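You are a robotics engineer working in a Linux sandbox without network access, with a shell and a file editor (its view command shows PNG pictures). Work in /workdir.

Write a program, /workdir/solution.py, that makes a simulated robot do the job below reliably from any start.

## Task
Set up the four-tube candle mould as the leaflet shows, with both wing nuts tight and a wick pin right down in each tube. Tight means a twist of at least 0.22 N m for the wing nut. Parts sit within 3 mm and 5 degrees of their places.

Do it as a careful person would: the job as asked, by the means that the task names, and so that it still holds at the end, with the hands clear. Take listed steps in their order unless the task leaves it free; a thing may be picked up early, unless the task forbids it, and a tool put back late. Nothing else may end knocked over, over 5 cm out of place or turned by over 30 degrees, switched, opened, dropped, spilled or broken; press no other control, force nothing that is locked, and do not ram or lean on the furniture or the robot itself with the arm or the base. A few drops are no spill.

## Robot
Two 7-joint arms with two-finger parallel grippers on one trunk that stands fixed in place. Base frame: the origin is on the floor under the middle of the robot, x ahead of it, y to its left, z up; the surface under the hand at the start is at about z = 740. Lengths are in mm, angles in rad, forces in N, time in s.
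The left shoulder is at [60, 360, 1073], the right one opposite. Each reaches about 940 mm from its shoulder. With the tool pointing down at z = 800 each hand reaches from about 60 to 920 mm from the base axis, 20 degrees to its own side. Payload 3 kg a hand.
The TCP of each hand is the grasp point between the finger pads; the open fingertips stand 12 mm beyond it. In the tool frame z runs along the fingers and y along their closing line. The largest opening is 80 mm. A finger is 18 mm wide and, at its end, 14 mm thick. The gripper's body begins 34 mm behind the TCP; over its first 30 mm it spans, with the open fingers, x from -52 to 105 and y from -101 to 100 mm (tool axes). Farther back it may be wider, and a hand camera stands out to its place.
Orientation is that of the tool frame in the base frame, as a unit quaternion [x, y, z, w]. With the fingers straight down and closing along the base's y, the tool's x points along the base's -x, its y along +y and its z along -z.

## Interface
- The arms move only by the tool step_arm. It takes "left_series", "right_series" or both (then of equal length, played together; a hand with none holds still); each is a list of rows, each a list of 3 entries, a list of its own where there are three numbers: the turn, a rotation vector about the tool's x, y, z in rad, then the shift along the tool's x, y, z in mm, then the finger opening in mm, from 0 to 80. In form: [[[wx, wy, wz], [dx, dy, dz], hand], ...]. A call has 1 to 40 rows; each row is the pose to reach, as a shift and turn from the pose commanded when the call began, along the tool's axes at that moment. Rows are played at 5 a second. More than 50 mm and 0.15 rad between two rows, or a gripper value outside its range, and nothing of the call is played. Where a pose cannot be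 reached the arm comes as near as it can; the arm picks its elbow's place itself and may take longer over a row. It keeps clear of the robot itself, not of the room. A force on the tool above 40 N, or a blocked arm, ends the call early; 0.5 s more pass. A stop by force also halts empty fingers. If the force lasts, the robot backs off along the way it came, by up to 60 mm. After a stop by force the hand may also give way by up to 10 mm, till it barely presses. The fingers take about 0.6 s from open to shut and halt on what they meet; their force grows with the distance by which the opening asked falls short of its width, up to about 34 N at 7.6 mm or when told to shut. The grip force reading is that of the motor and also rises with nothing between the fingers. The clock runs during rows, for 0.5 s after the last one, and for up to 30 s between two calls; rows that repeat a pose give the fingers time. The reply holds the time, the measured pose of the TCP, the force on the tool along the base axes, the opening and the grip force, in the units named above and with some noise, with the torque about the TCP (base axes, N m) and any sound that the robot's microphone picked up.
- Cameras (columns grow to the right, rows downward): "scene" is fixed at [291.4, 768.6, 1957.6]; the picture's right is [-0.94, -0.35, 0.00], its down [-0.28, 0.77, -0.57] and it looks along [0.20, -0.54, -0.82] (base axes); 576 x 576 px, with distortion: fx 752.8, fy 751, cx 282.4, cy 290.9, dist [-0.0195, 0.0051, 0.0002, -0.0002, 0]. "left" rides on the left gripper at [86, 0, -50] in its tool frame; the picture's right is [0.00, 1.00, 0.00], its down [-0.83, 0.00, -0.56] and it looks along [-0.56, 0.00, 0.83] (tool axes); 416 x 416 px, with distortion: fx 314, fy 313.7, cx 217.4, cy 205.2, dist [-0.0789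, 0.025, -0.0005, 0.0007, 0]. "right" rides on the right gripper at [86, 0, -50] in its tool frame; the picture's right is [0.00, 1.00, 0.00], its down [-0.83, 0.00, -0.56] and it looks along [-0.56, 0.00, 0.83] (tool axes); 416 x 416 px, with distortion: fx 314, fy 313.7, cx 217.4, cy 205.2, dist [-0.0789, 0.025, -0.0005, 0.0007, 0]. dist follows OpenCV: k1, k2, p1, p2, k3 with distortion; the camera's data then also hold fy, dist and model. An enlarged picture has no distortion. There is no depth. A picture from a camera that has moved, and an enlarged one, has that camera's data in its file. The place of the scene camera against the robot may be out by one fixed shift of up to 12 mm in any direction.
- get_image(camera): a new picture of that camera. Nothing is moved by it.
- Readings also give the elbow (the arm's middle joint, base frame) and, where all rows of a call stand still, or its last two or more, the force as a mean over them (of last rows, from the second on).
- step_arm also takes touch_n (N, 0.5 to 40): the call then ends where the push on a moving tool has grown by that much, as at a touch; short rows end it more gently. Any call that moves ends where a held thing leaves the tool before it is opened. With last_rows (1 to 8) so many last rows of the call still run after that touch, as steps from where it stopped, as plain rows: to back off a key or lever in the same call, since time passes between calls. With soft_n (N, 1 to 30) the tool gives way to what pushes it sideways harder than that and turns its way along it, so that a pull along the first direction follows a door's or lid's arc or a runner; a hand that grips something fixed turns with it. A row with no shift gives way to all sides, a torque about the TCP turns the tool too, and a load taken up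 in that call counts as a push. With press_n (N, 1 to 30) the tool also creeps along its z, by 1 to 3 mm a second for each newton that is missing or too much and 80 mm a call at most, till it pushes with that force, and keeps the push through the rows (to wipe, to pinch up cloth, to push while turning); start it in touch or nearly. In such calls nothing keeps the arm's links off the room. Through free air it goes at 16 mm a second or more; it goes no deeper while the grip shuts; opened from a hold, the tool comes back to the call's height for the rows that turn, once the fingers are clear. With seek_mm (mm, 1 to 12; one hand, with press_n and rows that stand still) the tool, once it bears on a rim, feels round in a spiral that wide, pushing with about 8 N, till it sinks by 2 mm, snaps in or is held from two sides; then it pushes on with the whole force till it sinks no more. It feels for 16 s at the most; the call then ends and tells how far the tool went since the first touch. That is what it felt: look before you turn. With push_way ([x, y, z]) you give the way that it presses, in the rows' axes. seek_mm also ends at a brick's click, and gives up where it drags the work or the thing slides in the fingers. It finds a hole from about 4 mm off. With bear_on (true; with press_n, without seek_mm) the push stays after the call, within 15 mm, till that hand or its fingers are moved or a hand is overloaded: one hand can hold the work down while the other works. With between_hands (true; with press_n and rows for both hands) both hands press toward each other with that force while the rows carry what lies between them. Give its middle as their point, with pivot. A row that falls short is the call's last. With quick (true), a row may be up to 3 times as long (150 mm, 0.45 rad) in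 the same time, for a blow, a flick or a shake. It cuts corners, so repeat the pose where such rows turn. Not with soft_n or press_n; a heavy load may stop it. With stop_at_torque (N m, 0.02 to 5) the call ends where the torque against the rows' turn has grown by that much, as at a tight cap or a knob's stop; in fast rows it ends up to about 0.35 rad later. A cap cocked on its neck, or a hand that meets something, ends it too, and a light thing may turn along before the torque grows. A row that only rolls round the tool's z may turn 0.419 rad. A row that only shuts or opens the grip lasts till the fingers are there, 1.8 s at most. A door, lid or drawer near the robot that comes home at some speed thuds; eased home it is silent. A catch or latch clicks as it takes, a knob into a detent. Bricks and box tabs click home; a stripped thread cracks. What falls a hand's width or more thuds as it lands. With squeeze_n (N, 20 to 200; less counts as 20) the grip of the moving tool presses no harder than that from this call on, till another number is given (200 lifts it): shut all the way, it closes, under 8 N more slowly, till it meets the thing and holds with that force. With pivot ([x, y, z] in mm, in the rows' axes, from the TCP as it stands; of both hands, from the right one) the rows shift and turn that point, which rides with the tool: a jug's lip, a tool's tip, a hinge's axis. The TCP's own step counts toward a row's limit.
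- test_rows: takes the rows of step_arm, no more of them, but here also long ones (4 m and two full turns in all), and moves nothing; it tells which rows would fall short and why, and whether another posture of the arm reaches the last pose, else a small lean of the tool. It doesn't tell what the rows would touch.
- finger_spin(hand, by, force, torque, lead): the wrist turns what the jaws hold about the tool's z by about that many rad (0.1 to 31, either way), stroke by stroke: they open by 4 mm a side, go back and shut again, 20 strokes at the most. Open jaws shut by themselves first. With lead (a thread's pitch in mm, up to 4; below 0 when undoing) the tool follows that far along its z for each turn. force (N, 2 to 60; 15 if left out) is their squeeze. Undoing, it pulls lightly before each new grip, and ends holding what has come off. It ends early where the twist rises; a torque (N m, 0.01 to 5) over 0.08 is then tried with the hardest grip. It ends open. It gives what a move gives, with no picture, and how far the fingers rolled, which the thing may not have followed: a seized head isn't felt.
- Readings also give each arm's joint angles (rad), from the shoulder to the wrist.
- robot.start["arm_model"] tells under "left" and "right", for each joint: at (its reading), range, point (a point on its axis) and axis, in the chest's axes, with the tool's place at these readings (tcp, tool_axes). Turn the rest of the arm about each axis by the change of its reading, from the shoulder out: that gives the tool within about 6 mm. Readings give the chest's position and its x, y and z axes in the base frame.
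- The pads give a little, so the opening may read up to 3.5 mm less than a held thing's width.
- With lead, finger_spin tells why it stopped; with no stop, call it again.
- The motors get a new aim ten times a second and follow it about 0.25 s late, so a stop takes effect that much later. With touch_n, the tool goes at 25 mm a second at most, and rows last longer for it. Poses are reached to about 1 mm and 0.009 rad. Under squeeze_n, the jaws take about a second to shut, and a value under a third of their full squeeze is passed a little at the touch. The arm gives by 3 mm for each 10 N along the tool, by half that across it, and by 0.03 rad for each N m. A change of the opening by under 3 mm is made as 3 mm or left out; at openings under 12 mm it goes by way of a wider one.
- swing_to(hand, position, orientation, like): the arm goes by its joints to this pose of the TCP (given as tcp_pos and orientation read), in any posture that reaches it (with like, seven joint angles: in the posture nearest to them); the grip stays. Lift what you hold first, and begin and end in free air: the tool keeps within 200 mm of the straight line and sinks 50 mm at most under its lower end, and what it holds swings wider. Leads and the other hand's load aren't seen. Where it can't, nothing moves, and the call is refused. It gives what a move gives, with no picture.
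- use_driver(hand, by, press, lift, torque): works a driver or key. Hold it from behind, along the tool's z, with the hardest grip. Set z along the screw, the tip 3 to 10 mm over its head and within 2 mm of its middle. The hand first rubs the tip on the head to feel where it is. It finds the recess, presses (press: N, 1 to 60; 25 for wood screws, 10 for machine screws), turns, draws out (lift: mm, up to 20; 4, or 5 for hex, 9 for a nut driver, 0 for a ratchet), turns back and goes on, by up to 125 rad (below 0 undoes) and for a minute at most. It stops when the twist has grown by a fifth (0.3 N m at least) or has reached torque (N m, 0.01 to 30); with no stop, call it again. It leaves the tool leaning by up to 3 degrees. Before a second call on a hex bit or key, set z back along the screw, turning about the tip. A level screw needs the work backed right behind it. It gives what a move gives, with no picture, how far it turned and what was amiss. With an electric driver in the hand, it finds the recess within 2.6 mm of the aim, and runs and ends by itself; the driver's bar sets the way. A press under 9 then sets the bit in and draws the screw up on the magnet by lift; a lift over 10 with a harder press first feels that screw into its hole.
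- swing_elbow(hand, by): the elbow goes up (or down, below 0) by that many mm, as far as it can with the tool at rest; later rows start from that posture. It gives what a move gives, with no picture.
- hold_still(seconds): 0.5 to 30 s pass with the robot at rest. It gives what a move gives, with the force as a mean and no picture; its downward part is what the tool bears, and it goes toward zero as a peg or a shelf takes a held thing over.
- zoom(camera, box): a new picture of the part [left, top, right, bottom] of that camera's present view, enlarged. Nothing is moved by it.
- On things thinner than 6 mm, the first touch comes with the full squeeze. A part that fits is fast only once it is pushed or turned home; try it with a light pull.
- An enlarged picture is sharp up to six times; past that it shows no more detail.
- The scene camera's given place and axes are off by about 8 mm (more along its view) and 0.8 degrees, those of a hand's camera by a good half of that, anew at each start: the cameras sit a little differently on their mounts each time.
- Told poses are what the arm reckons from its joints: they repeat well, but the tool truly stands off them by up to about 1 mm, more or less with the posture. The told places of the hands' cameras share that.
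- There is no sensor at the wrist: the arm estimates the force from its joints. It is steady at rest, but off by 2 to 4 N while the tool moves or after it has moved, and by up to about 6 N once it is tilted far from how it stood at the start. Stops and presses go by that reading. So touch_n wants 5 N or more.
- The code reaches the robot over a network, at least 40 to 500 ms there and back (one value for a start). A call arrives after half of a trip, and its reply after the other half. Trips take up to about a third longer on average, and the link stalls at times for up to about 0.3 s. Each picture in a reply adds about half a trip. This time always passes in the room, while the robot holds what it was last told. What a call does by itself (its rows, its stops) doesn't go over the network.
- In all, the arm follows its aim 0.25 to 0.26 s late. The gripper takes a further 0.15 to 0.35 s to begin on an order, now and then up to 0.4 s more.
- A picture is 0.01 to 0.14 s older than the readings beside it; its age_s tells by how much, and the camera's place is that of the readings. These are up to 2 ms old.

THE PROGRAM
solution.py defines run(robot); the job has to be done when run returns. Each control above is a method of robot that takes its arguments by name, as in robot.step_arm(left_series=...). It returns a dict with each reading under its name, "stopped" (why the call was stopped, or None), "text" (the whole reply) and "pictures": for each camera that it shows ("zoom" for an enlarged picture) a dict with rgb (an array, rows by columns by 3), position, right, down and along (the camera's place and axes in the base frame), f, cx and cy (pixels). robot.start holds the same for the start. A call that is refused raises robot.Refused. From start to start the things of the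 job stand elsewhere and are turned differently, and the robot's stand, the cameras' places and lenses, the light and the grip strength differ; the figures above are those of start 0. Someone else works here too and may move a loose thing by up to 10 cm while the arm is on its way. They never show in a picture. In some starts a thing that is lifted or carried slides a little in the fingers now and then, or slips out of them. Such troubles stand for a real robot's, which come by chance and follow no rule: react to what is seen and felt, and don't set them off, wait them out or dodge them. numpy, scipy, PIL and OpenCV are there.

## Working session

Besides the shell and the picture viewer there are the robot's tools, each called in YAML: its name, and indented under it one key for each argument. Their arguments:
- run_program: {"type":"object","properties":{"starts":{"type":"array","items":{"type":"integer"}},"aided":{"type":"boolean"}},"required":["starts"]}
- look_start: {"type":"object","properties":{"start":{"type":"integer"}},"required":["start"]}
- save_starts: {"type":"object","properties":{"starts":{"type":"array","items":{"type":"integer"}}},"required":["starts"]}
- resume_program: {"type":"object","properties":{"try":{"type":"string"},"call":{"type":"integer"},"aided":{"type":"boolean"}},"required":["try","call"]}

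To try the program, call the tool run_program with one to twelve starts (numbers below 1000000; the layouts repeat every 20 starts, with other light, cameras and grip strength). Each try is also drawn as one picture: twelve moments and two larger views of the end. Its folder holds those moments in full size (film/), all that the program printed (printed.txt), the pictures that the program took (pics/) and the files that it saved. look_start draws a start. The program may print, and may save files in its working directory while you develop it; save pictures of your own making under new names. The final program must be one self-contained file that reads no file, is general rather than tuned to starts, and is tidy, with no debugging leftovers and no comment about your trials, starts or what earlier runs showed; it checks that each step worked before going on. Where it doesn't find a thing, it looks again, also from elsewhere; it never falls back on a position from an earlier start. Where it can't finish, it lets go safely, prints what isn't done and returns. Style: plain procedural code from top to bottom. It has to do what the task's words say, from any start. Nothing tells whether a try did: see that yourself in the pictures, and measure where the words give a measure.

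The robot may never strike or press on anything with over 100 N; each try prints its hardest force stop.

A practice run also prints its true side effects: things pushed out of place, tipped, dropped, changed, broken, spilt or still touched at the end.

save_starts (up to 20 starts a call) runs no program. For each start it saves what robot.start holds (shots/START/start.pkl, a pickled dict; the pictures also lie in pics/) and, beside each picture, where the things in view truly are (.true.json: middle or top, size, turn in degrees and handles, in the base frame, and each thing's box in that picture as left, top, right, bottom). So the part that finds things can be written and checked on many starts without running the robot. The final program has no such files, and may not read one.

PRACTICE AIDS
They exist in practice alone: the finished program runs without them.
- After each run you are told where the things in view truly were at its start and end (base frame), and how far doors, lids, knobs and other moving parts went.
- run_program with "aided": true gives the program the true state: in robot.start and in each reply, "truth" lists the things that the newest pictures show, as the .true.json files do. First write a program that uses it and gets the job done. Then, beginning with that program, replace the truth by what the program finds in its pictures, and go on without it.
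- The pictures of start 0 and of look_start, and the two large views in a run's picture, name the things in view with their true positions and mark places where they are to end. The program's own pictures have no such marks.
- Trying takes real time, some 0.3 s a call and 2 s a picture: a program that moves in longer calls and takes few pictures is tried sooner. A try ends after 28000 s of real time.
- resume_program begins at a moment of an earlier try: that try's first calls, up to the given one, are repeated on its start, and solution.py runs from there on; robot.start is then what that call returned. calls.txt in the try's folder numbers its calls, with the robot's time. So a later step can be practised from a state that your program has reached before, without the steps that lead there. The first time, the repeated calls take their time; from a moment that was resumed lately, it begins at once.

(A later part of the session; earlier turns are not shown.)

```bash
cd /workdir && cat src/40_sight.py src/45_search.py
```

```text
# ---------------------------------------------------------------- seeing things

# Each colour's span of log(red / green), of log(blue / green) and of log(brightness / the picture's usual one).
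COLOURS = {"red": ((0.45, 9), (-0.25, 9), (-9, 9)), "green": ((-0.36, -0.03), (-0.13, 0.11), (-9, 0.4)),
           "brass": ((0.0, 0.5), (-9, -0.36), (-9, 9)), "wood": ((0.04, 0.3), (-0.42, -0.12), (0.2, 9)),
           "dark": ((-0.2, 0.14), (0.0, 0.28), (-9, 0.0)), "white": ((-0.16, 0.12), (-0.1, 0.17), (0.3, 9)),
           "grey": ((-0.17, 0.11), (-0.05, 0.22), (-0.3, 9)), "teal": ((-9, -0.38), (-0.1, 9), (-9, 9)),
           "steel": ((-0.6, 0.2), (-0.08, 0.3), (-9, 9))}


def things(*kinds):
    return [thing for thing in THINGS if thing["kind"] in kinds]


def middle_of(thing):
    return apply(thing["place"], SHAPES[thing["kind"]]["box"].mean(0))


def skin_of(thing):
    return apply(thing["place"], SHAPES[thing["kind"]]["skin"])


def unhidden(points, eye, screens):
    """Which points an eye sees past the given things."""
    steps = np.r_[0.7:30:1.0, 30:220:2.5]
    ways, seen = unit(eye - points), np.ones(len(points), bool)
    for screen in screens:
        low, high = SHAPES[screen["kind"]]["box"]
        near = np.linalg.norm(np.cross(middle_of(screen) - points, ways), axis=1) < np.linalg.norm(high - low) / 2
        samples = apply(np.linalg.inv(screen["place"]), points[near, None] + ways[near, None] * steps[:, None])
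        solid = ((samples > low) & (samples < high)).all(-1)
        solid[solid] = solid_at(SHAPES[screen["kind"]]["pieces"], samples[solid])
        seen[near] &= ~solid.any(1)
    return seen


def edges_of(thing, eye):
    """Points on a thing's edges and outline as an eye would have them, and the directions there."""
    form, place = SHAPES[thing["kind"]], thing["place"]
    curves = [piece_edges(piece, form["spacing"], apply(np.linalg.inv(place), eye)) for piece in form["pieces"]]
    points, ways = (np.concatenate(column) for column in zip(*curves))
    return apply(place, points), ways @ place[:3, :3].T


def shown(view, thing, points):
    """Which of a thing's points a view shows."""
    seen = in_sight(view, project(view, points))
    screens = [thing] + [other for other in THINGS if other is not thing]
    seen[seen] = unhidden(points[seen], view["camera"][:3, 3], screens)
    return seen


def edge_map(image, blur, power):
    """Edge strength at each pixel as a vector at twice the gradient's angle; power 1 levels all strong edges."""
    smooth = cv2.GaussianBlur(image.astype(np.float32), (0, 0), blur)
    gx, gy = cv2.Scharr(smooth, cv2.CV_32F, 1, 0), cv2.Scharr(smooth, cv2.CV_32F, 0, 1)
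    xx, yy, xy = (gx * gx).sum(-1), (gy * gy).sum(-1), (gx * gy).sum(-1)
    grain = 4 * np.percentile(np.append((xx + yy)[xx + yy > 0], np.float32(1)), 35)
    return np.stack([xx - yy, 2 * xy], -1) / grain / ((xx + yy) / grain + 1)[..., None] ** power


def edge_codes(ways):
    """What edge_map gives on an edge that runs along each of these flat directions."""
    x, y = np.moveaxis(unit(ways), -1, 0)
    return np.stack([y * y - x * x, -2 * x * y], -1)


def colour_map(view, colour):
    """How surely each pixel has a colour, from 0 to 1."""
    red, green, blue = np.moveaxis(np.log(cv2.GaussianBlur(view["rgb"].astype(np.float32), (0, 0), 0.7) + 4), -1, 0)
    light = np.logaddexp(np.logaddexp(red, green), blue)
    sureness = np.ones_like(red)
    for value, (low, high), soft in zip((red - green, blue - green, light - np.median(light)), COLOURS[colour],
                                        (0.06, 0.06, 0.2)):
        sureness *= np.clip(np.minimum(value - low, high - value) / soft + 0.5, 0, 1)
    return sureness


def look_up(image, pixels):
    """An image's values at rows of pixels."""
    return cv2.remap(image, pixels.astype(np.float32), None, cv2.INTER_LINEAR)


def outline_in(view, thing):
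    """The points on a thing's edges that a view shows, with their pixels and edge codes."""
    points, ways = edges_of(thing, view["camera"][:3, 3])
    seen = shown(view, thing, points)
    pixels = project(view, points[seen])
    return points[seen], pixels, edge_codes(project(view, points[seen] + 0.1 * ways[seen]) - pixels)


def nudge(step, pivot):
    """The motion by a shift in mm and a turn in degrees, both given in the frame of the pivot."""
    return pivot @ pose(step[:3], turn(step[3:], 1.0)) @ np.linalg.inv(pivot)


def fit(thing, views, slack, pivot=None):
    """Move a thing's place a little, till its edges lie on those in the pictures.

    slack is how far it is likely to be off along and round the pivot's axes, by default level ones at its middle.
    """
    random = np.random.default_rng(0)
    pivot = pose(skin_of(thing).mean(0)) if pivot is None else pivot
    slack, start = np.array(slack, float), thing["place"]
    mean = np.zeros(6)
    for share, runs in ((1.0, 2), (0.45, 3), (0.08, 1)):
        base, terms = mean, []
        for view in views:
            points, pixels, codes = outline_in(view, thing)
            if len(points) > 8:
                slopes = np.stack([project(view, apply(nudge(0.1 * step, pivot), points)) - pixels
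                                   for step in np.eye(6)]) / 0.1
                reach = share * np.sqrt(((slack[:, None, None] * slopes) ** 2).sum(0).mean())
                kept = slice(None, None, len(points) * len(views) // 1200 + 1)
                terms.append((edge_map(view["rgb"], np.clip(reach / 5, 0.9, 3.5), 0.85), pixels[kept], codes[kept],
                              slopes[:, kept]))
        if not terms:
            return

        def merit(trials):
            total = sum(np.einsum("tpc,pc->t", look_up(edges, pixels + np.tensordot(trials - base, slopes, 1)), codes)
                        for edges, pixels, codes, slopes in terms)
            return np.log(np.maximum(total, 1e-3)) - 0.004 * ((trials / (slack + 1e-9)) ** 2).sum(1)

        ends = [base]
        for _ in range(runs):
            mean, spread = base, np.diag(share * slack)
            for _ in range(7):
                trials = mean + random.normal(size=(250, 6)) @ spread
                best = trials[np.argsort(-merit(trials))[:20]]
                spread = np.linalg.qr((best - 0.5 * best[0] - 0.5 * best.mean(0)) / np.sqrt(20), mode="r")
                mean = 0.5 * best[0] + 0.5 * best.mean(0)
            ends.append(mean)
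        mean = ends[np.argmax(merit(np.array(ends)))]
        thing["place"] = nudge(mean, pivot) @ start


def support(thing, views):
    """How well the pictures bear out a thing's edges where it is thought to be, from 0 to 1."""
    values = [np.zeros(5)]
    for view in views:
        _, pixels, codes = outline_in(view, thing)
        if len(pixels):
            values.append((look_up(edge_map(view["rgb"], 0.9, 1.0), pixels[None])[0] * codes).sum(-1))
    return np.concatenate(values).mean()


def colour_share(thing, views):
    """How much of a thing's visible surface has its colour in the pictures."""
    colours, shares = SHAPES[thing["kind"]]["colours"], []
    for colour in set(colours) - {"any"}:
        skin = skin_of(thing)[colours == colour]
        skin, values = skin[::len(skin) // 200 + 1], [np.zeros(1)]
        for view in views:
            pixels = project(view, skin[shown(view, thing, skin)])
            if len(pixels):
                values.append(look_up(colour_map(view, colour), pixels[None])[0])
        shares.append(np.concatenate(values).mean())
    return np.mean(shares)


# ---------------------------------------------------------------- finding things

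def rest(height, tip, yaws, slack, cue=(-999, 999)):
    """One way to lie on the table: the origin's height, the turn about x, the yaws to try, how far such a guess
    may be off, and between which of its own heights the thing is best told."""
    return {"place": pose([0, 0, height], turn([1, 0, 0], tip)), "yaws": yaws, "slack": slack, "cue": cue}


FLOOR = (TABLE + TRAY) / 2
ROUND, HALF, FULL = [0], range(0, 180, 3), range(0, 360, 15)
RESTS = {
    "frame": [rest(TABLE, 0, HALF, (2, 2, 0.5, 0, 0, 2), (0, 15))],
    "leaflet": [rest(TABLE, 0, range(-30, 31, 2), (3, 6, 0.5, 0, 0, 1.5), (0, 22))],
    "left tray": [rest(TABLE, 0, HALF, (2, 2, 0.3, 0, 0, 2))],
    "right tray": [rest(TABLE, 0, HALF, (2, 2, 0.3, 0, 0, 2))],
    "block": [rest(TRAY, 0, HALF, (2, 2, 1, 0, 0, 2))],
    "trough": [rest(FLOOR, 0, HALF, (2, 2, 2, 0, 0, 2))],
    "former": [rest(FLOOR, 0, ROUND, (2, 2, 2, 0, 0, 0)), rest(FLOOR + 20, 90, FULL, (2, 2, 2, 0, 0, 8)),
               rest(FLOOR + 30, 180, ROUND, (2, 2, 2, 0, 0, 0))],
    "tube": [rest(FLOOR, 0, ROUND, (2, 2, 2, 0, 0, 0)), rest(FLOOR + 17, 90, range(0, 180, 6), (3, 3, 2, 2, 2, 3))],
    "spacer": [rest(FLOOR, 0, ROUND, (2, 2, 2, 0, 0, 0)), rest(FLOOR + 9, 90, range(0, 180, 20), (2, 2, 2, 0, 0, 10))],
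    "nut": [rest(FLOOR, 0, range(0, 180, 15), (2, 2, 2, 0, 0, 8)), rest(FLOOR + 8, 90, FULL, (2, 2, 2, 6, 6, 8))],
    "pin": [rest(TRAY + 127.5, 0, range(0, 180, 15), (2, 2, 2, 1.5, 1.5, 8), (-5, 99)),
            rest(TABLE + 9, 90, range(0, 360, 10), (2, 2, 3, 7, 7, 5), (-50, 99)),
            rest(TABLE + 17, 90, range(0, 360, 10), (2, 2, 3, 7, 7, 5), (-50, 99))],
}


def table_map(views, middle, half):
    """A chart of a part of the table, whose layers are made from the views as they are needed."""
    xs, ys = (centre + np.arange(-reach, reach + 1.0, 2.0) for centre, reach in zip(middle, half))
    hidden = np.zeros((len(ys), len(xs)), bool)
    for leaflet in things("leaflet"):
        x, y, _ = np.moveaxis(apply(np.linalg.inv(leaflet["place"]), np.stack(np.broadcast_arrays(xs, ys[:, None], 0), -1)), -1, 0)
        hidden = (x > -5) & (np.abs(y) < 205)
    return {"views": views, "xs": xs, "ys": ys, "open": ~hidden, "layers": {}}


def layer(chart, height, colour):
    """What the views agree on at one height: a colour's sureness, or for None the edges."""
    if (height, colour) not in chart["layers"]:
        total, count = 0.0, 1.0
        for view in chart["views"]:
            image = colour_map(view, colour) if colour else view["rgb"]
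            flat, seen = flattened(view, cv2.GaussianBlur(image, (0, 0), 0.5), chart["xs"], chart["ys"], height)
            if seen.any():
                seen = cv2.erode(seen.astype(np.float32), np.ones((3, 3)))[..., None]
                total = total + seen * (flat[..., None] if colour else edge_map(flat, 0.6, 1.0))
                count = count + seen
        blank = np.zeros((len(chart["ys"]), len(chart["xs"]), 1 if colour else 2), np.float32)
        chart["layers"][height, colour] = blank + total / count
    return chart["layers"][height, colour]


def cues(kind, resting):
    """Marks by which a resting thing is told from above: colour, points, their weight and, on edges, directions."""
    thing, (low, high) = {"kind": kind, "place": resting["place"]}, resting["cue"]
    eye = middle_of(thing) + 600 * UP

    def plain(points):
        heights = apply(np.linalg.inv(thing["place"]), points)[:, 2]
        sights = sum(unhidden(points, eye + 120 * rot_z(yaw)[0], [thing]) for yaw in (45, 135, 225, 315))
        return (sights >= 3) & (heights >= low) & (heights <= high)

    points, ways = edges_of(thing, eye)
    kept = plain(points) & (np.abs(ways[:, 2]) < 0.7)
    marks = [(None, points[kept], 1 / kept.sum(), ways[kept])]
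    colours = set(SHAPES[kind]["colours"]) - {"any"}
    for colour in sorted(colours):
        points = skin_of(thing)[SHAPES[kind]["colours"] == colour]
        points = points[plain(points)]
        marks.append((colour, points, 1 / len(colours) / len(points), None))
    return marks


def hints(chart, kind, resting, count):
    """The places at which the chart looks most like a thing that rests in this way."""
    marks = cues(kind, resting)
    best = np.full((len(chart["ys"]), len(chart["xs"])), -9.0)
    best_yaw = np.zeros(best.shape)
    for yaw in resting["yaws"]:
        edges, colours = np.zeros((2,) + best.shape, np.float32)
        for colour, points, weight, ways in marks:
            cells = np.rint(points @ rot_z(yaw).T / [2, 2, 8 if colour else 4]).astype(int)
            values = np.ones((len(points), 1)) if colour else edge_codes((ways @ rot_z(yaw).T)[:, :2])
            half = np.abs(cells[:, :2]).max()
            for level in np.unique(cells[:, 2]):
                here = cells[:, 2] == level
                field = layer(chart, level * (8 if colour else 4), colour)
                for channel in range(values.shape[1]):
                    kernel = np.zeros((2 * half + 1, 2 * half + 1), np.float32)
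                    np.add.at(kernel, (cells[here, 1] + half, cells[here, 0] + half), weight * values[here, channel])
                    total = colours if colour else edges
                    total += cv2.filter2D(field[..., channel], -1, kernel, borderType=cv2.BORDER_CONSTANT)
        score = edges * colours * chart["open"]
        best_yaw[score > best] = yaw
        best = np.maximum(best, score)
    rows, columns = np.nonzero(best == cv2.dilate(best, np.ones((11, 11))))
    order = np.argsort(-best[rows, columns])[:count]
    return [(best[row, column], pose([chart["xs"][column], chart["ys"][row], 0], rot_z(best_yaw[row, column])) @ resting["place"])
            for row, column in zip(rows[order], columns[order])]


def best_views(views, thing, count):
    """Those views that show most of a thing, and from nearest."""
    points = skin_of(thing)[::20]
    worth = [in_sight(view, project(view, points)).mean() / np.linalg.norm(view["camera"][:3, 3] - points.mean(0))
             for view in views]
    return [views[k] for k in np.argsort(worth)[::-1][:count] if worth[k] > 0]


def overlap(thing, other):
    """Whether two things would take up the same room."""
    points = apply(np.linalg.inv(other["place"]), skin_of(thing)[::3])
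    low, high = SHAPES[other["kind"]]["box"]
    if thing["kind"] == other["kind"]:
        return np.linalg.norm(skin_of(thing).mean(0) - skin_of(other).mean(0)) < 0.8 * (high - low).min() + 6
    points = points[((points > low) & (points < high)).all(1)]
    sunk = solid_at(SHAPES[other["kind"]]["pieces"], points + 2.5 * UP)
    return sunk.sum() > 0.02 * len(SHAPES[thing["kind"]]["skin"])


def search(chart, kind, count):
    """Add up to so many things of a kind that the chart shows to the known ones, and return them."""
    likely, chosen = [], []
    for resting in RESTS[kind]:
        for hint, place in hints(chart, kind, resting, count + 3):
            thing = {"kind": kind, "place": place}
            views = best_views(chart["views"], thing, 5)
            fit(thing, views, resting["slack"])
            edges, sunk = support(thing, views), floor_at(middle_of(thing)) - skin_of(thing)[:, 2].min()
            possible = kind not in HOLDS or sunk < (8 if kind == "pin" else 4) and not any(
                overlap(thing, other) for other in THINGS if (kind, other["kind"]) != ("pin", "block"))
            if possible and edges > 0.4 and colour_share(thing, views) > 0.24:
                likely.append((hint * edges, edges, thing))
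        chosen = []
        for _, edges, thing in sorted(likely, key=lambda entry: -entry[0]):
            if len(chosen) < count and not any(overlap(thing, other) for _, other in chosen):
                chosen.append((edges, thing))
        if len(chosen) == count and min(edges for edges, _ in chosen) > 0.53:
            break
    THINGS.extend(thing for _, thing in chosen)
    return [thing for _, thing in chosen]
```

```bash
cd /workdir && cat src/50_plan.py dev/lib.py dev/collect.py dev/t_search.py
```

```text
# ---------------------------------------------------------------- keeping clear

CORNER, CELL, CELLS = np.array([0.0, -900.0]), 2.0, (650, 900)
# Sideways and upward gaps to look for, and what it costs to do without each.
GAPS = ((2.5, 1.0, np.inf), (4.5, 1.5, 3.0), (7.0, 2.0, 1.5), (11.0, 3.0, 0.7))


def box_skin(low, high, spacing):
    grid = np.stack(np.meshgrid(*(np.linspace(a, b, int((b - a) / spacing) + 2) for a, b in zip(low, high))), -1)
    grid = grid.reshape(-1, 3)
    return grid[(np.isclose(grid, low) | np.isclose(grid, high)).any(1)]


def hand_skin(opening):
    """Points on the hand and on the arm's last link, in the tool frame, the fingertips first."""
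    if opening not in HAND_SKINS:
        skins = [box_skin(low, high, 3.5 if k < 4 else 6.0) for k, (low, high) in enumerate(hand_boxes(opening))]
        skins += [box_skin((-32, -92, -158), (32, 92, -102), 8.0)]
        skins += [ring(47 if z > -160 else 58, z, 6.0)[0] for z in range(-102, -300, -7)]
        HAND_SKINS[opening] = np.concatenate(skins)
    return HAND_SKINS[opening]


def arm_skin(hand, angles):
    """Points round the wrist and the forearm."""
    _, axes, joints = forward(hand, angles)
    ball = unit(box_skin((-1, -1, -1), (1, 1, 1), 0.3))
    middles = [(joints[5] + side * axes[5], 70) for side in (-45, 0, 45)]
    middles += [(joints[5] + share * (joints[3] - joints[5]), 110) for share in (0.25, 0.5, 0.75, 1.0)]
    return np.concatenate([middle + radius * ball for middle, radius in middles])


def cells_of(points):
    index = np.rint((points[:, :2] - CORNER) / CELL).astype(int)
    return tuple(np.clip(index, 0, np.array(CELLS) - 1).T)


def relief(points, sideways, upward):
    """The heights under which nothing may come that is to keep these gaps to the points."""
    heights = np.zeros(CELLS, np.float32)
    np.maximum.at(heights, cells_of(points), points[:, 2] + upward)
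    span = np.arange(-int(sideways / CELL), int(sideways / CELL) + 1) * CELL
    return cv2.dilate(heights, (np.hypot(span, span[:, None]) <= sideways + 0.4).astype(np.uint8))


def clear_of(heights, points):
    return (points[:, 2] > heights[cells_of(points)]).all()


def clutter(hand, *spared):
    """Points on the other hand and on all things but the spared ones."""
    other = ARM[HANDS[1 - HANDS.index(hand)]]
    points = [skin_of(thing) for thing in THINGS if not any(thing is each for each in spared)]
    return np.concatenate(points + [apply(other["pose"], hand_skin(80))])


def in_room(points):
    """Whether points stay off the side wall, the back wall and the shelf over the table's back."""
    x, y, z = points.T
    side = min([-530] + [tray["place"][1, 3] - 255 for tray in things("right tray")])
    return (y > side).all() and (x < 1000).all() and not ((x > 680) & (z > 1400)).any()


def floor_at(point):
    for tray in things("left tray", "right tray"):
        if (np.abs(apply(np.linalg.inv(tray["place"]), point)[:2]) < SHAPES[tray["kind"]]["box"][1, :2]).all():
            return TRAY
    return TABLE


def lean_of(tool):
    return np.degrees(np.arccos(np.clip(-tool[2, 2], -1, 1)))


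def pose_cost(hand, tool, opening, reliefs, bound=np.inf):
    """How awkward it is to come straight down to a tool pose; infinite if that cannot be, or costs over the bound."""
    cost = lean_of(tool) / 20 + 8 * abs(tool[2, 1])
    points = apply(tool, hand_skin(opening))
    floor = np.where(hand_skin(opening)[:, 2] > -9, floor_at(tool[:3, 3]) + 0.8, TRAY + 3)
    if cost >= bound or (points[:, 2] < floor).any() or not in_room(points):
        return np.inf
    for heights, (_, _, price) in zip(reliefs, GAPS):
        cost += 0 if cost >= bound or clear_of(heights, points) else price
    angles = posture(hand, tool) if cost < bound else None
    if angles is None or posture(hand, shifted(tool, 70 * UP), angles) is None:
        return np.inf
    arm = arm_skin(hand, angles)
    if not (clear_of(reliefs[-1], arm) and in_room(arm) and arm[:, 2].min() > TRAY + 25):
        return np.inf
    limits = np.array(WORLD["arm_model"][hand]["range"])
    spare = np.minimum(angles - limits[:, 0], limits[:, 1] - angles)
    return cost + 2 * np.maximum(0.5 - spare, 0).sum() + 0.15 * abs(angles[6]) + 2 * max(1.1 - angles[3], 0)


def way_is_free(hand, poses, heights, load):
    """Whether the arm can follow tool poses with the hand, the arm and its load above a relief."""
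    angles, skin = ARM[hand]["angles"], np.concatenate([hand_skin(int(ARM[hand]["grip"])), load])
    for tool in poses:
        points = apply(tool, skin)
        if not (clear_of(heights, points) and in_room(points) and points[:, 2].min() > TRAY + 12):
            return False
    for tool in poses[::2] + poses[-1:]:
        angles = posture(hand, tool, angles)
        if angles is None or not (clear_of(heights, arm_skin(hand, angles)) and in_room(arm_skin(hand, angles))):
            return False
    return True


def route(hand, target):
    """Tool poses by which to go up, across as low as is safe, and down to a pose; None if there is no way."""
    start, held = ARM[hand]["pose"], ARM[hand]["held"]
    load = apply(np.linalg.inv(start), skin_of(held)) if held else np.zeros((0, 3))
    points = clutter(hand, held)
    for sideways in (18, 10):
        heights = relief(points, sideways, sideways)
        for detour in (False, True):
            for level in np.arange(max(start[2, 3], target[2, 3]), 1200, 20):
                corners = [shifted(tool, (level - tool[2, 3]) * UP) for tool in (start, target)]
                if detour:
                    middle = path(hand, *corners, count=2)[0]
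                    middle[:2, 3] = 470, 0.5 * middle[1, 3] + 100 * SIDE[hand]
                    corners.insert(1, middle)
                poses = corners[:1] + [tool for pair in zip(corners, corners[1:]) for tool in path(hand, *pair, 14)]
                if way_is_free(hand, poses, heights, load):
                    return corners + [target]
    return None


def travel(robot, hand, target):
    corners = route(hand, target)
    if corners is None:
        raise Trouble("no free way for the %s hand" % hand)
    stopped = move(robot, hand, *corners, stride=30.0, rest=2)
    if stopped or miss(hand, target)[0] > 6 or miss(hand, target)[1] > 3:
        raise Trouble("the %s hand did not get through: %s" % (hand, stopped))


# ---------------------------------------------------------------- choosing grips

# For each kind: its width between the fingers, the points (x, height) to hold it by, and how far behind such a point
# the tool may stay.
HOLDS = {"former": (40.0, [(0, 14)], (6.5, 8.0, 9.5)),
         "tube": (34.0, [(0, 98)], (0.0, 5.0)),
         "trough": (56.0, [(x, 14) for x in (0, -10, 10, -20, 20, -30, 30)], (0.0, 4.0)),
         "spacer": (18.0, [(0, 10)], (3.5, 5.0, 6.5)),
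         "nut": (41.2, [(0, 16)], (1.0, 4.0, 6.0, 7.5)),
         "pin": (13.0, [(0, 23)], (6.0, 7.5, 9.0))}
TURNED = ("former", "tube", "spacer")


def upright(thing):
    return thing["place"][2, 2] > 0.95


def grips(kind, pitches):
    """Tool poses in a thing's frame by which it may be held, each with a small cost."""
    _, spots, gaps = HOLDS[kind]
    return [(abs(x) / 20 + 0.3 * k, pose([x, 0, height], tool_down(0 if kind == "trough" else 90, pitch)) @ pose(-gap * UP))
            for pitch in pitches for x, height in spots for k, gap in enumerate(gaps)]


def spins(kind, place):
    """The place with the thing turned about its own axis in all ways that come to the same."""
    angles = range(0, 360, 15) if kind in TURNED else (0, 180)
    if abs(place[2, 2]) < 0.7:
        level = np.degrees(np.arctan(-place[2, 0] / place[2, 1]))
        angles = [share * level + angle for share in ((0, 0.5, 1) if kind == "nut" else (1,)) for angle in (0, 180)]
    return [place @ pose([0, 0, 0], rot_z(angle)) for angle in angles]


def cheapest(hand, places, grip, opening, reliefs, bound):
    """Of a list of (cost, place), the one at which a grip is easiest, as (whole cost, place)."""
    best = (np.inf, None)
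    for extra, place in places:
        cost = extra + pose_cost(hand, place @ grip, opening, reliefs, min(bound, best[0]) - extra)
        best = (cost, place) if cost < best[0] else best
    return best


def choose(thing, goals, pitches, hands=HANDS):
    """The hand, grip and goal, of a list of (cost, place), with which a thing is best moved; None if none will do."""
    kind, best = thing["kind"], None
    starts = [(0.0, place) for place in spins(kind, thing["place"])]
    for hand in hands:
        reliefs = [relief(clutter(hand, thing), sideways, upward) for sideways, upward, _ in GAPS]
        for extra, grip in grips(kind, pitches):
            for opening in (int(HOLDS[kind][0]) + 14, int(HOLDS[kind][0]) + 8):
                bound = (best["cost"] if best else 30.0) - extra
                taking, start = cheapest(hand, starts, grip, opening, reliefs, bound)
                putting, goal = cheapest(hand, goals, grip, int(HOLDS[kind][0]) + 7, reliefs, bound - taking)
                if taking + putting < bound:
                    best = {"cost": extra + taking + putting, "hand": hand, "grip": grip, "opening": opening,
                            "start": start, "goal": goal}
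                extra += 1.0
    return best
import sys,glob,pickle,time
import numpy as np,cv2
np.set_printoptions(precision=2,suppress=True,linewidth=200)
for _f in sorted(glob.glob('/workdir/src/*.py')): exec(compile(open(_f).read(),_f,'exec'))
def load(s):
    f='/workdir/tmp/cal%d.pkl'%s
    D=pickle.load(open(f,'rb')); WORLD['arm_model']=D['start']['arm_model']; WORLD['chest']=np.array(D['start']['chest position'])
    return D
def tile(ims,cols,out='/workdir/tmp/a.png',scale=1):
    if scale!=1: ims=[cv2.resize(np.ascontiguousarray(i),None,fx=scale,fy=scale,interpolation=cv2.INTER_AREA if scale<1 else cv2.INTER_CUBIC) for i in ims]
    h=max(i.shape[0] for i in ims); w=max(i.shape[1] for i in ims); rows=(len(ims)+cols-1)//cols
    M=np.zeros((h*rows,w*cols,3),np.uint8)
    for j,i in enumerate(ims):
        if i.ndim==2: i=np.dstack([i]*3)
        M[(j//cols)*h:(j//cols)*h+i.shape[0],(j%cols)*w:(j%cols)*w+i.shape[1]]=i
    cv2.imwrite(out,M[...,::-1])
from scipy.ndimage import map_coordinates,maximum_filter
from scipy.optimize import minimize
def _escore(v,P,T,s=0.8):
    u=project(v,P); t=unit(project(v,P+T*0.1)-u); n=t[...,::-1]*[1,-1]
    if ('g',s) not in v: v['g',s]=cv2.GaussianBlur(v['rgb'].astype(np.float32),(0,0),s)
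    im=v['g',s]; S=lambda u:np.stack([map_coordinates(im[...,k],[u[...,1],u[...,0]],order=1,mode='nearest') for k in range(3)],-1)
    return np.sqrt(np.linalg.norm(S(u+n*.7)-S(u-n*.7),axis=-1)+1)*((u>1)&(u<414)).all(-1)
def circ(x,y,z,r,n=90):
    a=np.arange(n)*2*np.pi/n
    return np.c_[x+r*np.cos(a),y+r*np.sin(a),z+0*a],np.c_[-np.sin(a),np.cos(a),0*a]
def fitc(cs,p0,ss=(3,0.8)):
    p=np.array(p0,float)
    for s in ss:
        f=lambda p:-sum(_escore(c,*circ(*p),s).mean() for c in cs)
        p=minimize(f,p,method='Nelder-Mead',options=dict(initial_simplex=p+np.r_[np.zeros((1,4)),np.eye(4)*0.3],xatol=.01)).x
    return p,-f(p)/len(cs)
def scanrz(cs,x,y,rs,zs,k=6):
    M=np.array([[np.mean([_escore(c,*circ(x,y,z,r,60)).mean() for c in cs]) for r in rs] for z in zs])
    I=np.argwhere(M==maximum_filter(M,5)); I=sorted(I,key=lambda i:-M[tuple(i)])[:k]
    for i,j in I: print('   z %.2f r %.2f score %.2f'%(zs[i],rs[j],M[i,j]))
def tri(cs,us):
    A=np.zeros((3,3));b=np.zeros(3)
    for c,u in zip(cs,us):
        d=rays(c,u)[0]; M=np.eye(3)-np.outer(d,d); A+=M; b+=M@c['camera'][:3,3]
    return np.linalg.solve(A,b)
def onz(v,u,z):
    d=rays(v,u); e=v['camera'][:3,3]; return e+d*((z-e[2])/d[:,2:])
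def draw(v,items,scale=1,col=(255,255,0)):
    im=cv2.resize(v['rgb'],None,fx=scale,fy=scale,interpolation=cv2.INTER_CUBIC)
    for t in items:
        _,u,_=outline_in(v,t)
        for p in np.rint((u+.5)*scale-.5).astype(int): im[max(p[1],0):p[1]+1,max(p[0],0):p[0]+1]=col
    return im
NAMES={'mould frame':'frame','tip former':'former','mould tube':'tube','pouring trough':'trough','spacer':'spacer','wing nut':'nut','wick pin':'pin'}
def oldviews(tag):
    L=pickle.load(open('/workdir/runs/005_start4/geo4.pkl','rb')); ARM['right'].update(pose=pose([0,0,5000]),opening=80)
    return [mounted(view_of('right',c),np.r_[-4.819,-1.052,10.381,3.082,1.263,0.514]) for c in L if c['tag']==tag and c['hand']=='right' and 'dist' not in c]
import pickle,time
def run(robot):
    wake(robot); t0=time.time()
    out=dict(truth=robot.start['truth'],views=[],close=[],start={k:v for k,v in robot.start.items() if k!='pictures'})
    plan=[((520,0),430,0,32),((720,0),480,0,5),((520,0),430,-90,20),((540,0),430,-170,25),((520,0),430,60,15)]
    for (x,_),d,yaw,pitch in plan:
        T={h:aim([x,{'left':340,'right':-280}[h],TRAY],d,yaw*SIDE[h],pitch) for h in HANDS}
        P={h:path(h,ARM[h]['pose'],T[h]) for h in HANDS}
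        st=play(robot,{h:P[h]+P[h][-1:]*2 for h in HANDS})
        for h in HANDS: out['views'].append(picture(robot,h))
    tr=robot.start['truth']
    f=[t for t in tr if t['name']=='mould frame'][0]['centre']
    for h in HANDS:
        T=aim([560,40,TRAY],470,-20*SIDE[h],15)
        move(robot,h,T,rest=2); out['views'].append(picture(robot,h))
        if h=='left':
            for nm in ('tip former','mould tube'):
                t=[t for t in tr if t['name']==nm][0]; c=np.array(t['centre'])
                for yaw,pitch in ((0,30),(-70,0)):
                    T=aim(c+[0,0,t['size'][2]/2],290 if nm=='tip former' else 220,yaw,pitch); move(robot,h,T,rest=2)
                    v=close_up(robot,h,[c-np.array(t['size'])*.6,c+np.array(t['size'])*.6]); v['thing']=t; out['close'].append(v)
            T=pose([450,400,1080],tool_down(0)); move(robot,h,T,rest=2)
            if abs(f[0]-499)<2 and abs(f[1]+13)<2:
                def rep(tag): print(tag,np.round(ARM[h]['pose'][:3,3]-T[:3,3],2),np.round(1000*Rotation.from_matrix(ARM[h]['pose'][:3,:3]@T[:3,:3].T).as_rotvec()))
                def raw(rows,tag,**k): note(robot.step_arm(left_series=[[list(w),list(d),80] for w,d in rows],**k)); rep(tag)
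                Z=(0,0,0); rep('start')
                for k in range(3): raw([(Z,Z)]*2,'zero')
                note(robot.hold_still(seconds=2)); rep('hold')
                for k in range(4): raw([(Z,(0,0,.2))]*2,'z.2')
                for k in range(4): raw([(Z,(0,.5,0))]*2,'y.5')
                for k in range(5): raw([(Z,(0,0,2))]*2,'z2')
                for k in range(4): raw([(Z,(0,0,5)),(Z,(0,0,10)),(Z,(0,0,10))],'z10')
                for k in range(4): raw([(Z,(0,0,j)) for j in range(1,6)],'z5touch',touch_n=6)
    pickle.dump(out,open('survey.pkl','wb')); print('real',time.time()-t0)
import sys; sys.path.insert(0,'dev')
from lib import *
from multiprocessing import Pool
cv2.setNumThreads(1)
N=dict(frame=1,leaflet=1,block=1,trough=1,former=4,tube=4,spacer=2,nut=2,pin=4); N['left tray']=N['right tray']=1
def one(s):
    D=load(s); V=D['views']; t=time.time(); o=[]
    THINGS.clear(); search(table_map(V[2:4]+V[10:],(760,0),(150,330)),'leaflet',1)
    ch={'l':table_map(V[0::2],(560,330),(300,240)),'r':table_map(V[1::2],(600,-290),(340,260)),'m':table_map(V[2:4]+V[10:],(560,30),(200,260))}
    for kind,c in (('frame','m'),('left tray','l'),('right tray','r'),('tube','l'),('former','l'),('block','r'),('trough','r'),('pin','r'),('spacer','r'),('nut','r')):
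        F=search(ch[c],kind,N[kind])
        if len(F)<N[kind]: o.append('few '+kind)
        for u in D['truth']:
            if NAMES.get(u['name'])==kind:
                d=min([np.linalg.norm(middle_of(f)-u['centre']) for f in F]+[999])
                if d>4: o.append('%s %.1f'%(kind,d))
    pickle.dump(THINGS,open('tmp/things%d.pkl'%s,'wb')); print(s,'%.0fs'%(time.time()-t),o,flush=True)
with Pool(2) as p: p.map(one,eval(sys.argv[1]),1)
```

View /workdir/start0/pics/000_scene.png

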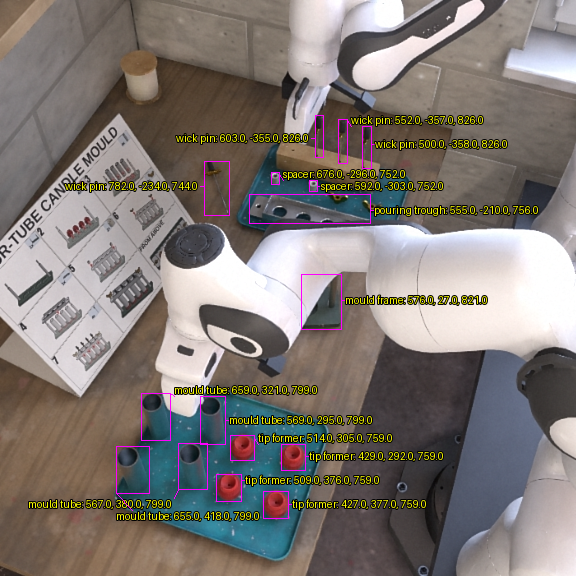

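```bash
cd /workdir && ls runs tmp | head -100 && head -40 layouts.txt
```

```text
runs:
002_start1
003_start10
004_start4
005_start4
006_start0
006_start1
006_start2
006_start3
006_start4
006_start5
006_start6
006_start7
006_start8
006_start9
007_start10
007_start11
007_start12
007_start13
007_start14
007_start15
007_start16
007_start17
007_start18
007_start19

tmp:
a.png
b.png
cal0.pkl
cal1.pkl
cal10.pkl
cal11.pkl
cal12.pkl
cal13.pkl
cal14.pkl
cal15.pkl
cal16.pkl
cal17.pkl
cal18.pkl
cal19.pkl
cal2.pkl
cal3.pkl
cal4.pkl
cal5.pkl
cal6.pkl
cal7.pkl
cal8.pkl
cal9.pkl
found0.pkl
found1.pkl
found10.pkl
found11.pkl
found12.pkl
found13.pkl
found14.pkl
found15.pkl
found16.pkl
found17.pkl
found18.pkl
found19.pkl
found2.pkl
found3.pkl
found4.pkl
found5.pkl
found6.pkl
found7.pkl
found8.pkl
found9.pkl
frame.png
leaf.png
m0.png
m1.png
m2.png
m3.png
mount0.pkl
mount10.pkl
nut.png
o.txt
o1
o2
pin.png
t.py
things0.pkl
things1.pkl
things10.pkl
things11.pkl
things12.pkl
things13.pkl
things14.pkl
things15.pkl
things16.pkl
things17.pkl
things18.pkl
things19.pkl
things2.pkl
things3.pkl
things4.pkl
things5.pkl
things6.pkl
=== start 0 [554.3, 299.8, 1000.7] [580.4, -225.0, 1012.7] [-0.1, -0.1, 1072.8] cam [ 291.4  768.6 1957.6] 753
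   mould frame [576, 27, 821] [280.0, 85.0, 163.0] yaw -157.0 tilt 0 [740.0, 903.0] 
   mould tube [567, 380, 799] [34.0, 34.0, 110.0] yaw -89.0 tilt 0 [744.0, 854.0] 
   mould tube [569, 295, 799] [34.0, 34.0, 110.0] yaw -89.0 tilt 0 [744.0, 854.0] 
   mould tube [655, 418, 799] [34.0, 34.0, 110.0] yaw -22.0 tilt 0 [744.0, 854.0] 
   mould tube [659, 321, 799] [34.0, 34.0, 110.0] yaw 61.0 tilt 0 [744.0, 854.0] 
   pouring trough [555, -210, 756] [276.0, 56.0, 25.0] yaw 1.0 tilt 0 [744.0, 769.0] 
   spacer [592, -303, 752] [18.0, 18.0, 17.0] yaw -43.0 tilt 0 [744.0, 761.0] 
   spacer [676, -296, 752] [18.0, 18.0, 17.0] yaw 17.0 tilt 0 [744.0, 761.0] 
   tip former [427, 377, 759] [40.0, 40.0, 30.0] yaw -89.0 tilt 0 [744.0, 774.0] 
   tip former [429, 292, 759] [40.0, 40.0, 30.0] yaw -89.0 tilt 0 [744.0, 774.0] 
   tip former [509, 376, 759] [40.0, 40.0, 30.0] yaw -62.0 tilt 0 [744.0, 774.0] 
   tip former [514, 305, 759] [40.0, 40.0, 30.0] yaw -4.0 tilt 0 [744.0, 774.0] 
   wick pin [500, -358, 826] [38.0, 13.0, 153.0] yaw -89.0 tilt 1 [749.0, 903.0] 
   wick pin [552, -357, 826] [38.0, 13.0, 153.0] yaw -89.0 tilt 1 [749.0, 903.0] 
   wick pin [603, -355, 826] [38.0, 13.0, 153.0] yaw -89.0 tilt 1 [749.0, 903.0] 
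   wick pin [782, -234, 744] [38.0, 13.0, 153.0] yaw 38.0 tilt 88 [735.0, 754.0] 
=== start 1 [498.9, 259.6, 1026.6] [612.8, -202.5, 1016.6] [0.1, -0.1, 1073.1] cam [ 277.   295.5 1832.9] 528
   mould frame [603, 121, 821] [280.0, 85.0, 163.0] yaw 32.0 tilt 0 [740.0, 903.0] 
   mould tube [565, 405, 799] [34.0, 34.0, 110.0] yaw -137.0 tilt 0 [744.0, 854.0] 
   mould tube [569, 345, 799] [34.0, 34.0, 110.0] yaw -88.0 tilt 0 [744.0, 854.0] 
   mould tube [635, 433, 799] [34.0, 34.0, 110.0] yaw -88.0 tilt 0 [744.0, 854.0] 
   mould tube [639, 348, 799] [34.0, 34.0, 110.0] yaw -88.0 tilt 0 [744.0, 854.0] 
   pouring trough [556, -159, 756] [276.0, 56.0, 25.0] yaw 1.0 tilt 0 [744.0, 769.0] 
   spacer [578, -218, 752] [18.0, 18.0, 17.0] yaw 127.0 tilt 0 [744.0, 761.0] 
   spacer [625, -223, 752] [18.0, 18.0, 17.0] yaw 111.0 tilt 0 [744.0, 761.0] 
   tip former [425, 425, 759] [40.0, 40.0, 30.0] yaw -88.0 tilt 0 [744.0, 774.0] 
   tip former [427, 299, 759] [40.0, 40.0, 30.0] yaw -109.0 tilt 0 [744.0, 774.0] 
   tip former [496, 483, 759] [40.0, 40.0, 30.0] yaw 69.0 tilt 0 [744.0, 774.0] 
   tip former [723, 425, 755] [40.0, 40.0, 30.0] yaw -159.0 tilt 0 [740.0, 770.0] 
   wick pin [500, -305, 826] [38.0, 13.0, 153.0] yaw -89.0 tilt 1 [749.0, 903.0] 
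   wick pin [552, -305, 826] [38.0, 13.0, 153.0] yaw -89.0 tilt 1 [749.0, 903.0] 
   wick pin [604, -303, 826] [38.0, 13.0, 153.0] yaw -89.0 tilt 1 [749.0, 903.0] 
   wick pin [697, -309, 767] [38.0, 13.0, 153.0] yaw -8.0 tilt 106 [737.0, 797.0] 
=== start 2 [513.4, 164.3, 1036.1] [546.7, -253.2, 1074.0] [-0.1, 0.1, 1073.1] cam [  21.1 -115.7 1817.1] 596
   mould frame [475, 0, 821] [280.0, 85.0, 163.0] yaw 174.0 tilt 0 [740.0, 903.0] 
   mould tube [471, 312, 799] [34.0, 34.0, 110.0] yaw -68.0 tilt 0 [744.0, 854.0] 
   mould tube [489, 225, 799] [34.0, 34.0, 110.0] yaw -79.0 tilt 0 [744.0, 854.0] 
   mould tube [553, 325, 799] [34.0, 34.0, 110.0] yaw -90.0 tilt 0 [744.0, 854.0] 
   mould tube [553, 240, 799] [34.0, 34.0, 110.0] yaw -90.0 tilt 0 [744.0, 854.0] 
```

View /workdir/tmp/leaf.png

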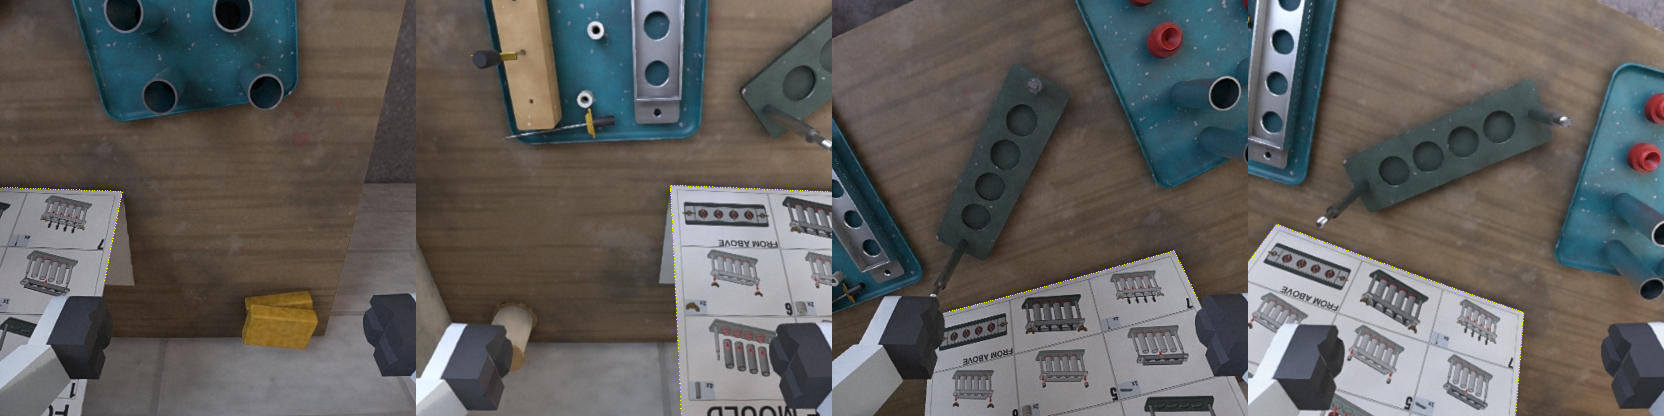

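```bash
cd /workdir && grep "mould frame" layouts.txt | awk '{print $3,$4,$10}' | tr '\n' ';'; echo; sed -n 1,30p runs/007_start15/printed.txt; ls runs/007_start15
```

```text
[576, 27, -157.0;[603, 121, 32.0;[475, 0, 174.0;[556, -10, -79.0;[480, 19, -40.0;[516, 41, -94.0;[499, 64, -24.0;[543, 75, -100.0;[485, 32, -86.0;[601, -2, 162.0;[499, -13, 28.0;[574, 76, 54.0;[642, 168, 7.0;[579, 151, -21.0;[483, 98, -81.0;[489, -17, 132.0;[480, -83, -2.0;[529, -27, 68.0;[535, 25, 164.0;[574, 10, 152.0;
real 67.77447295188904
calls.txt
film
film.png
pics
printed.txt
solution.py
survey.pkl
```

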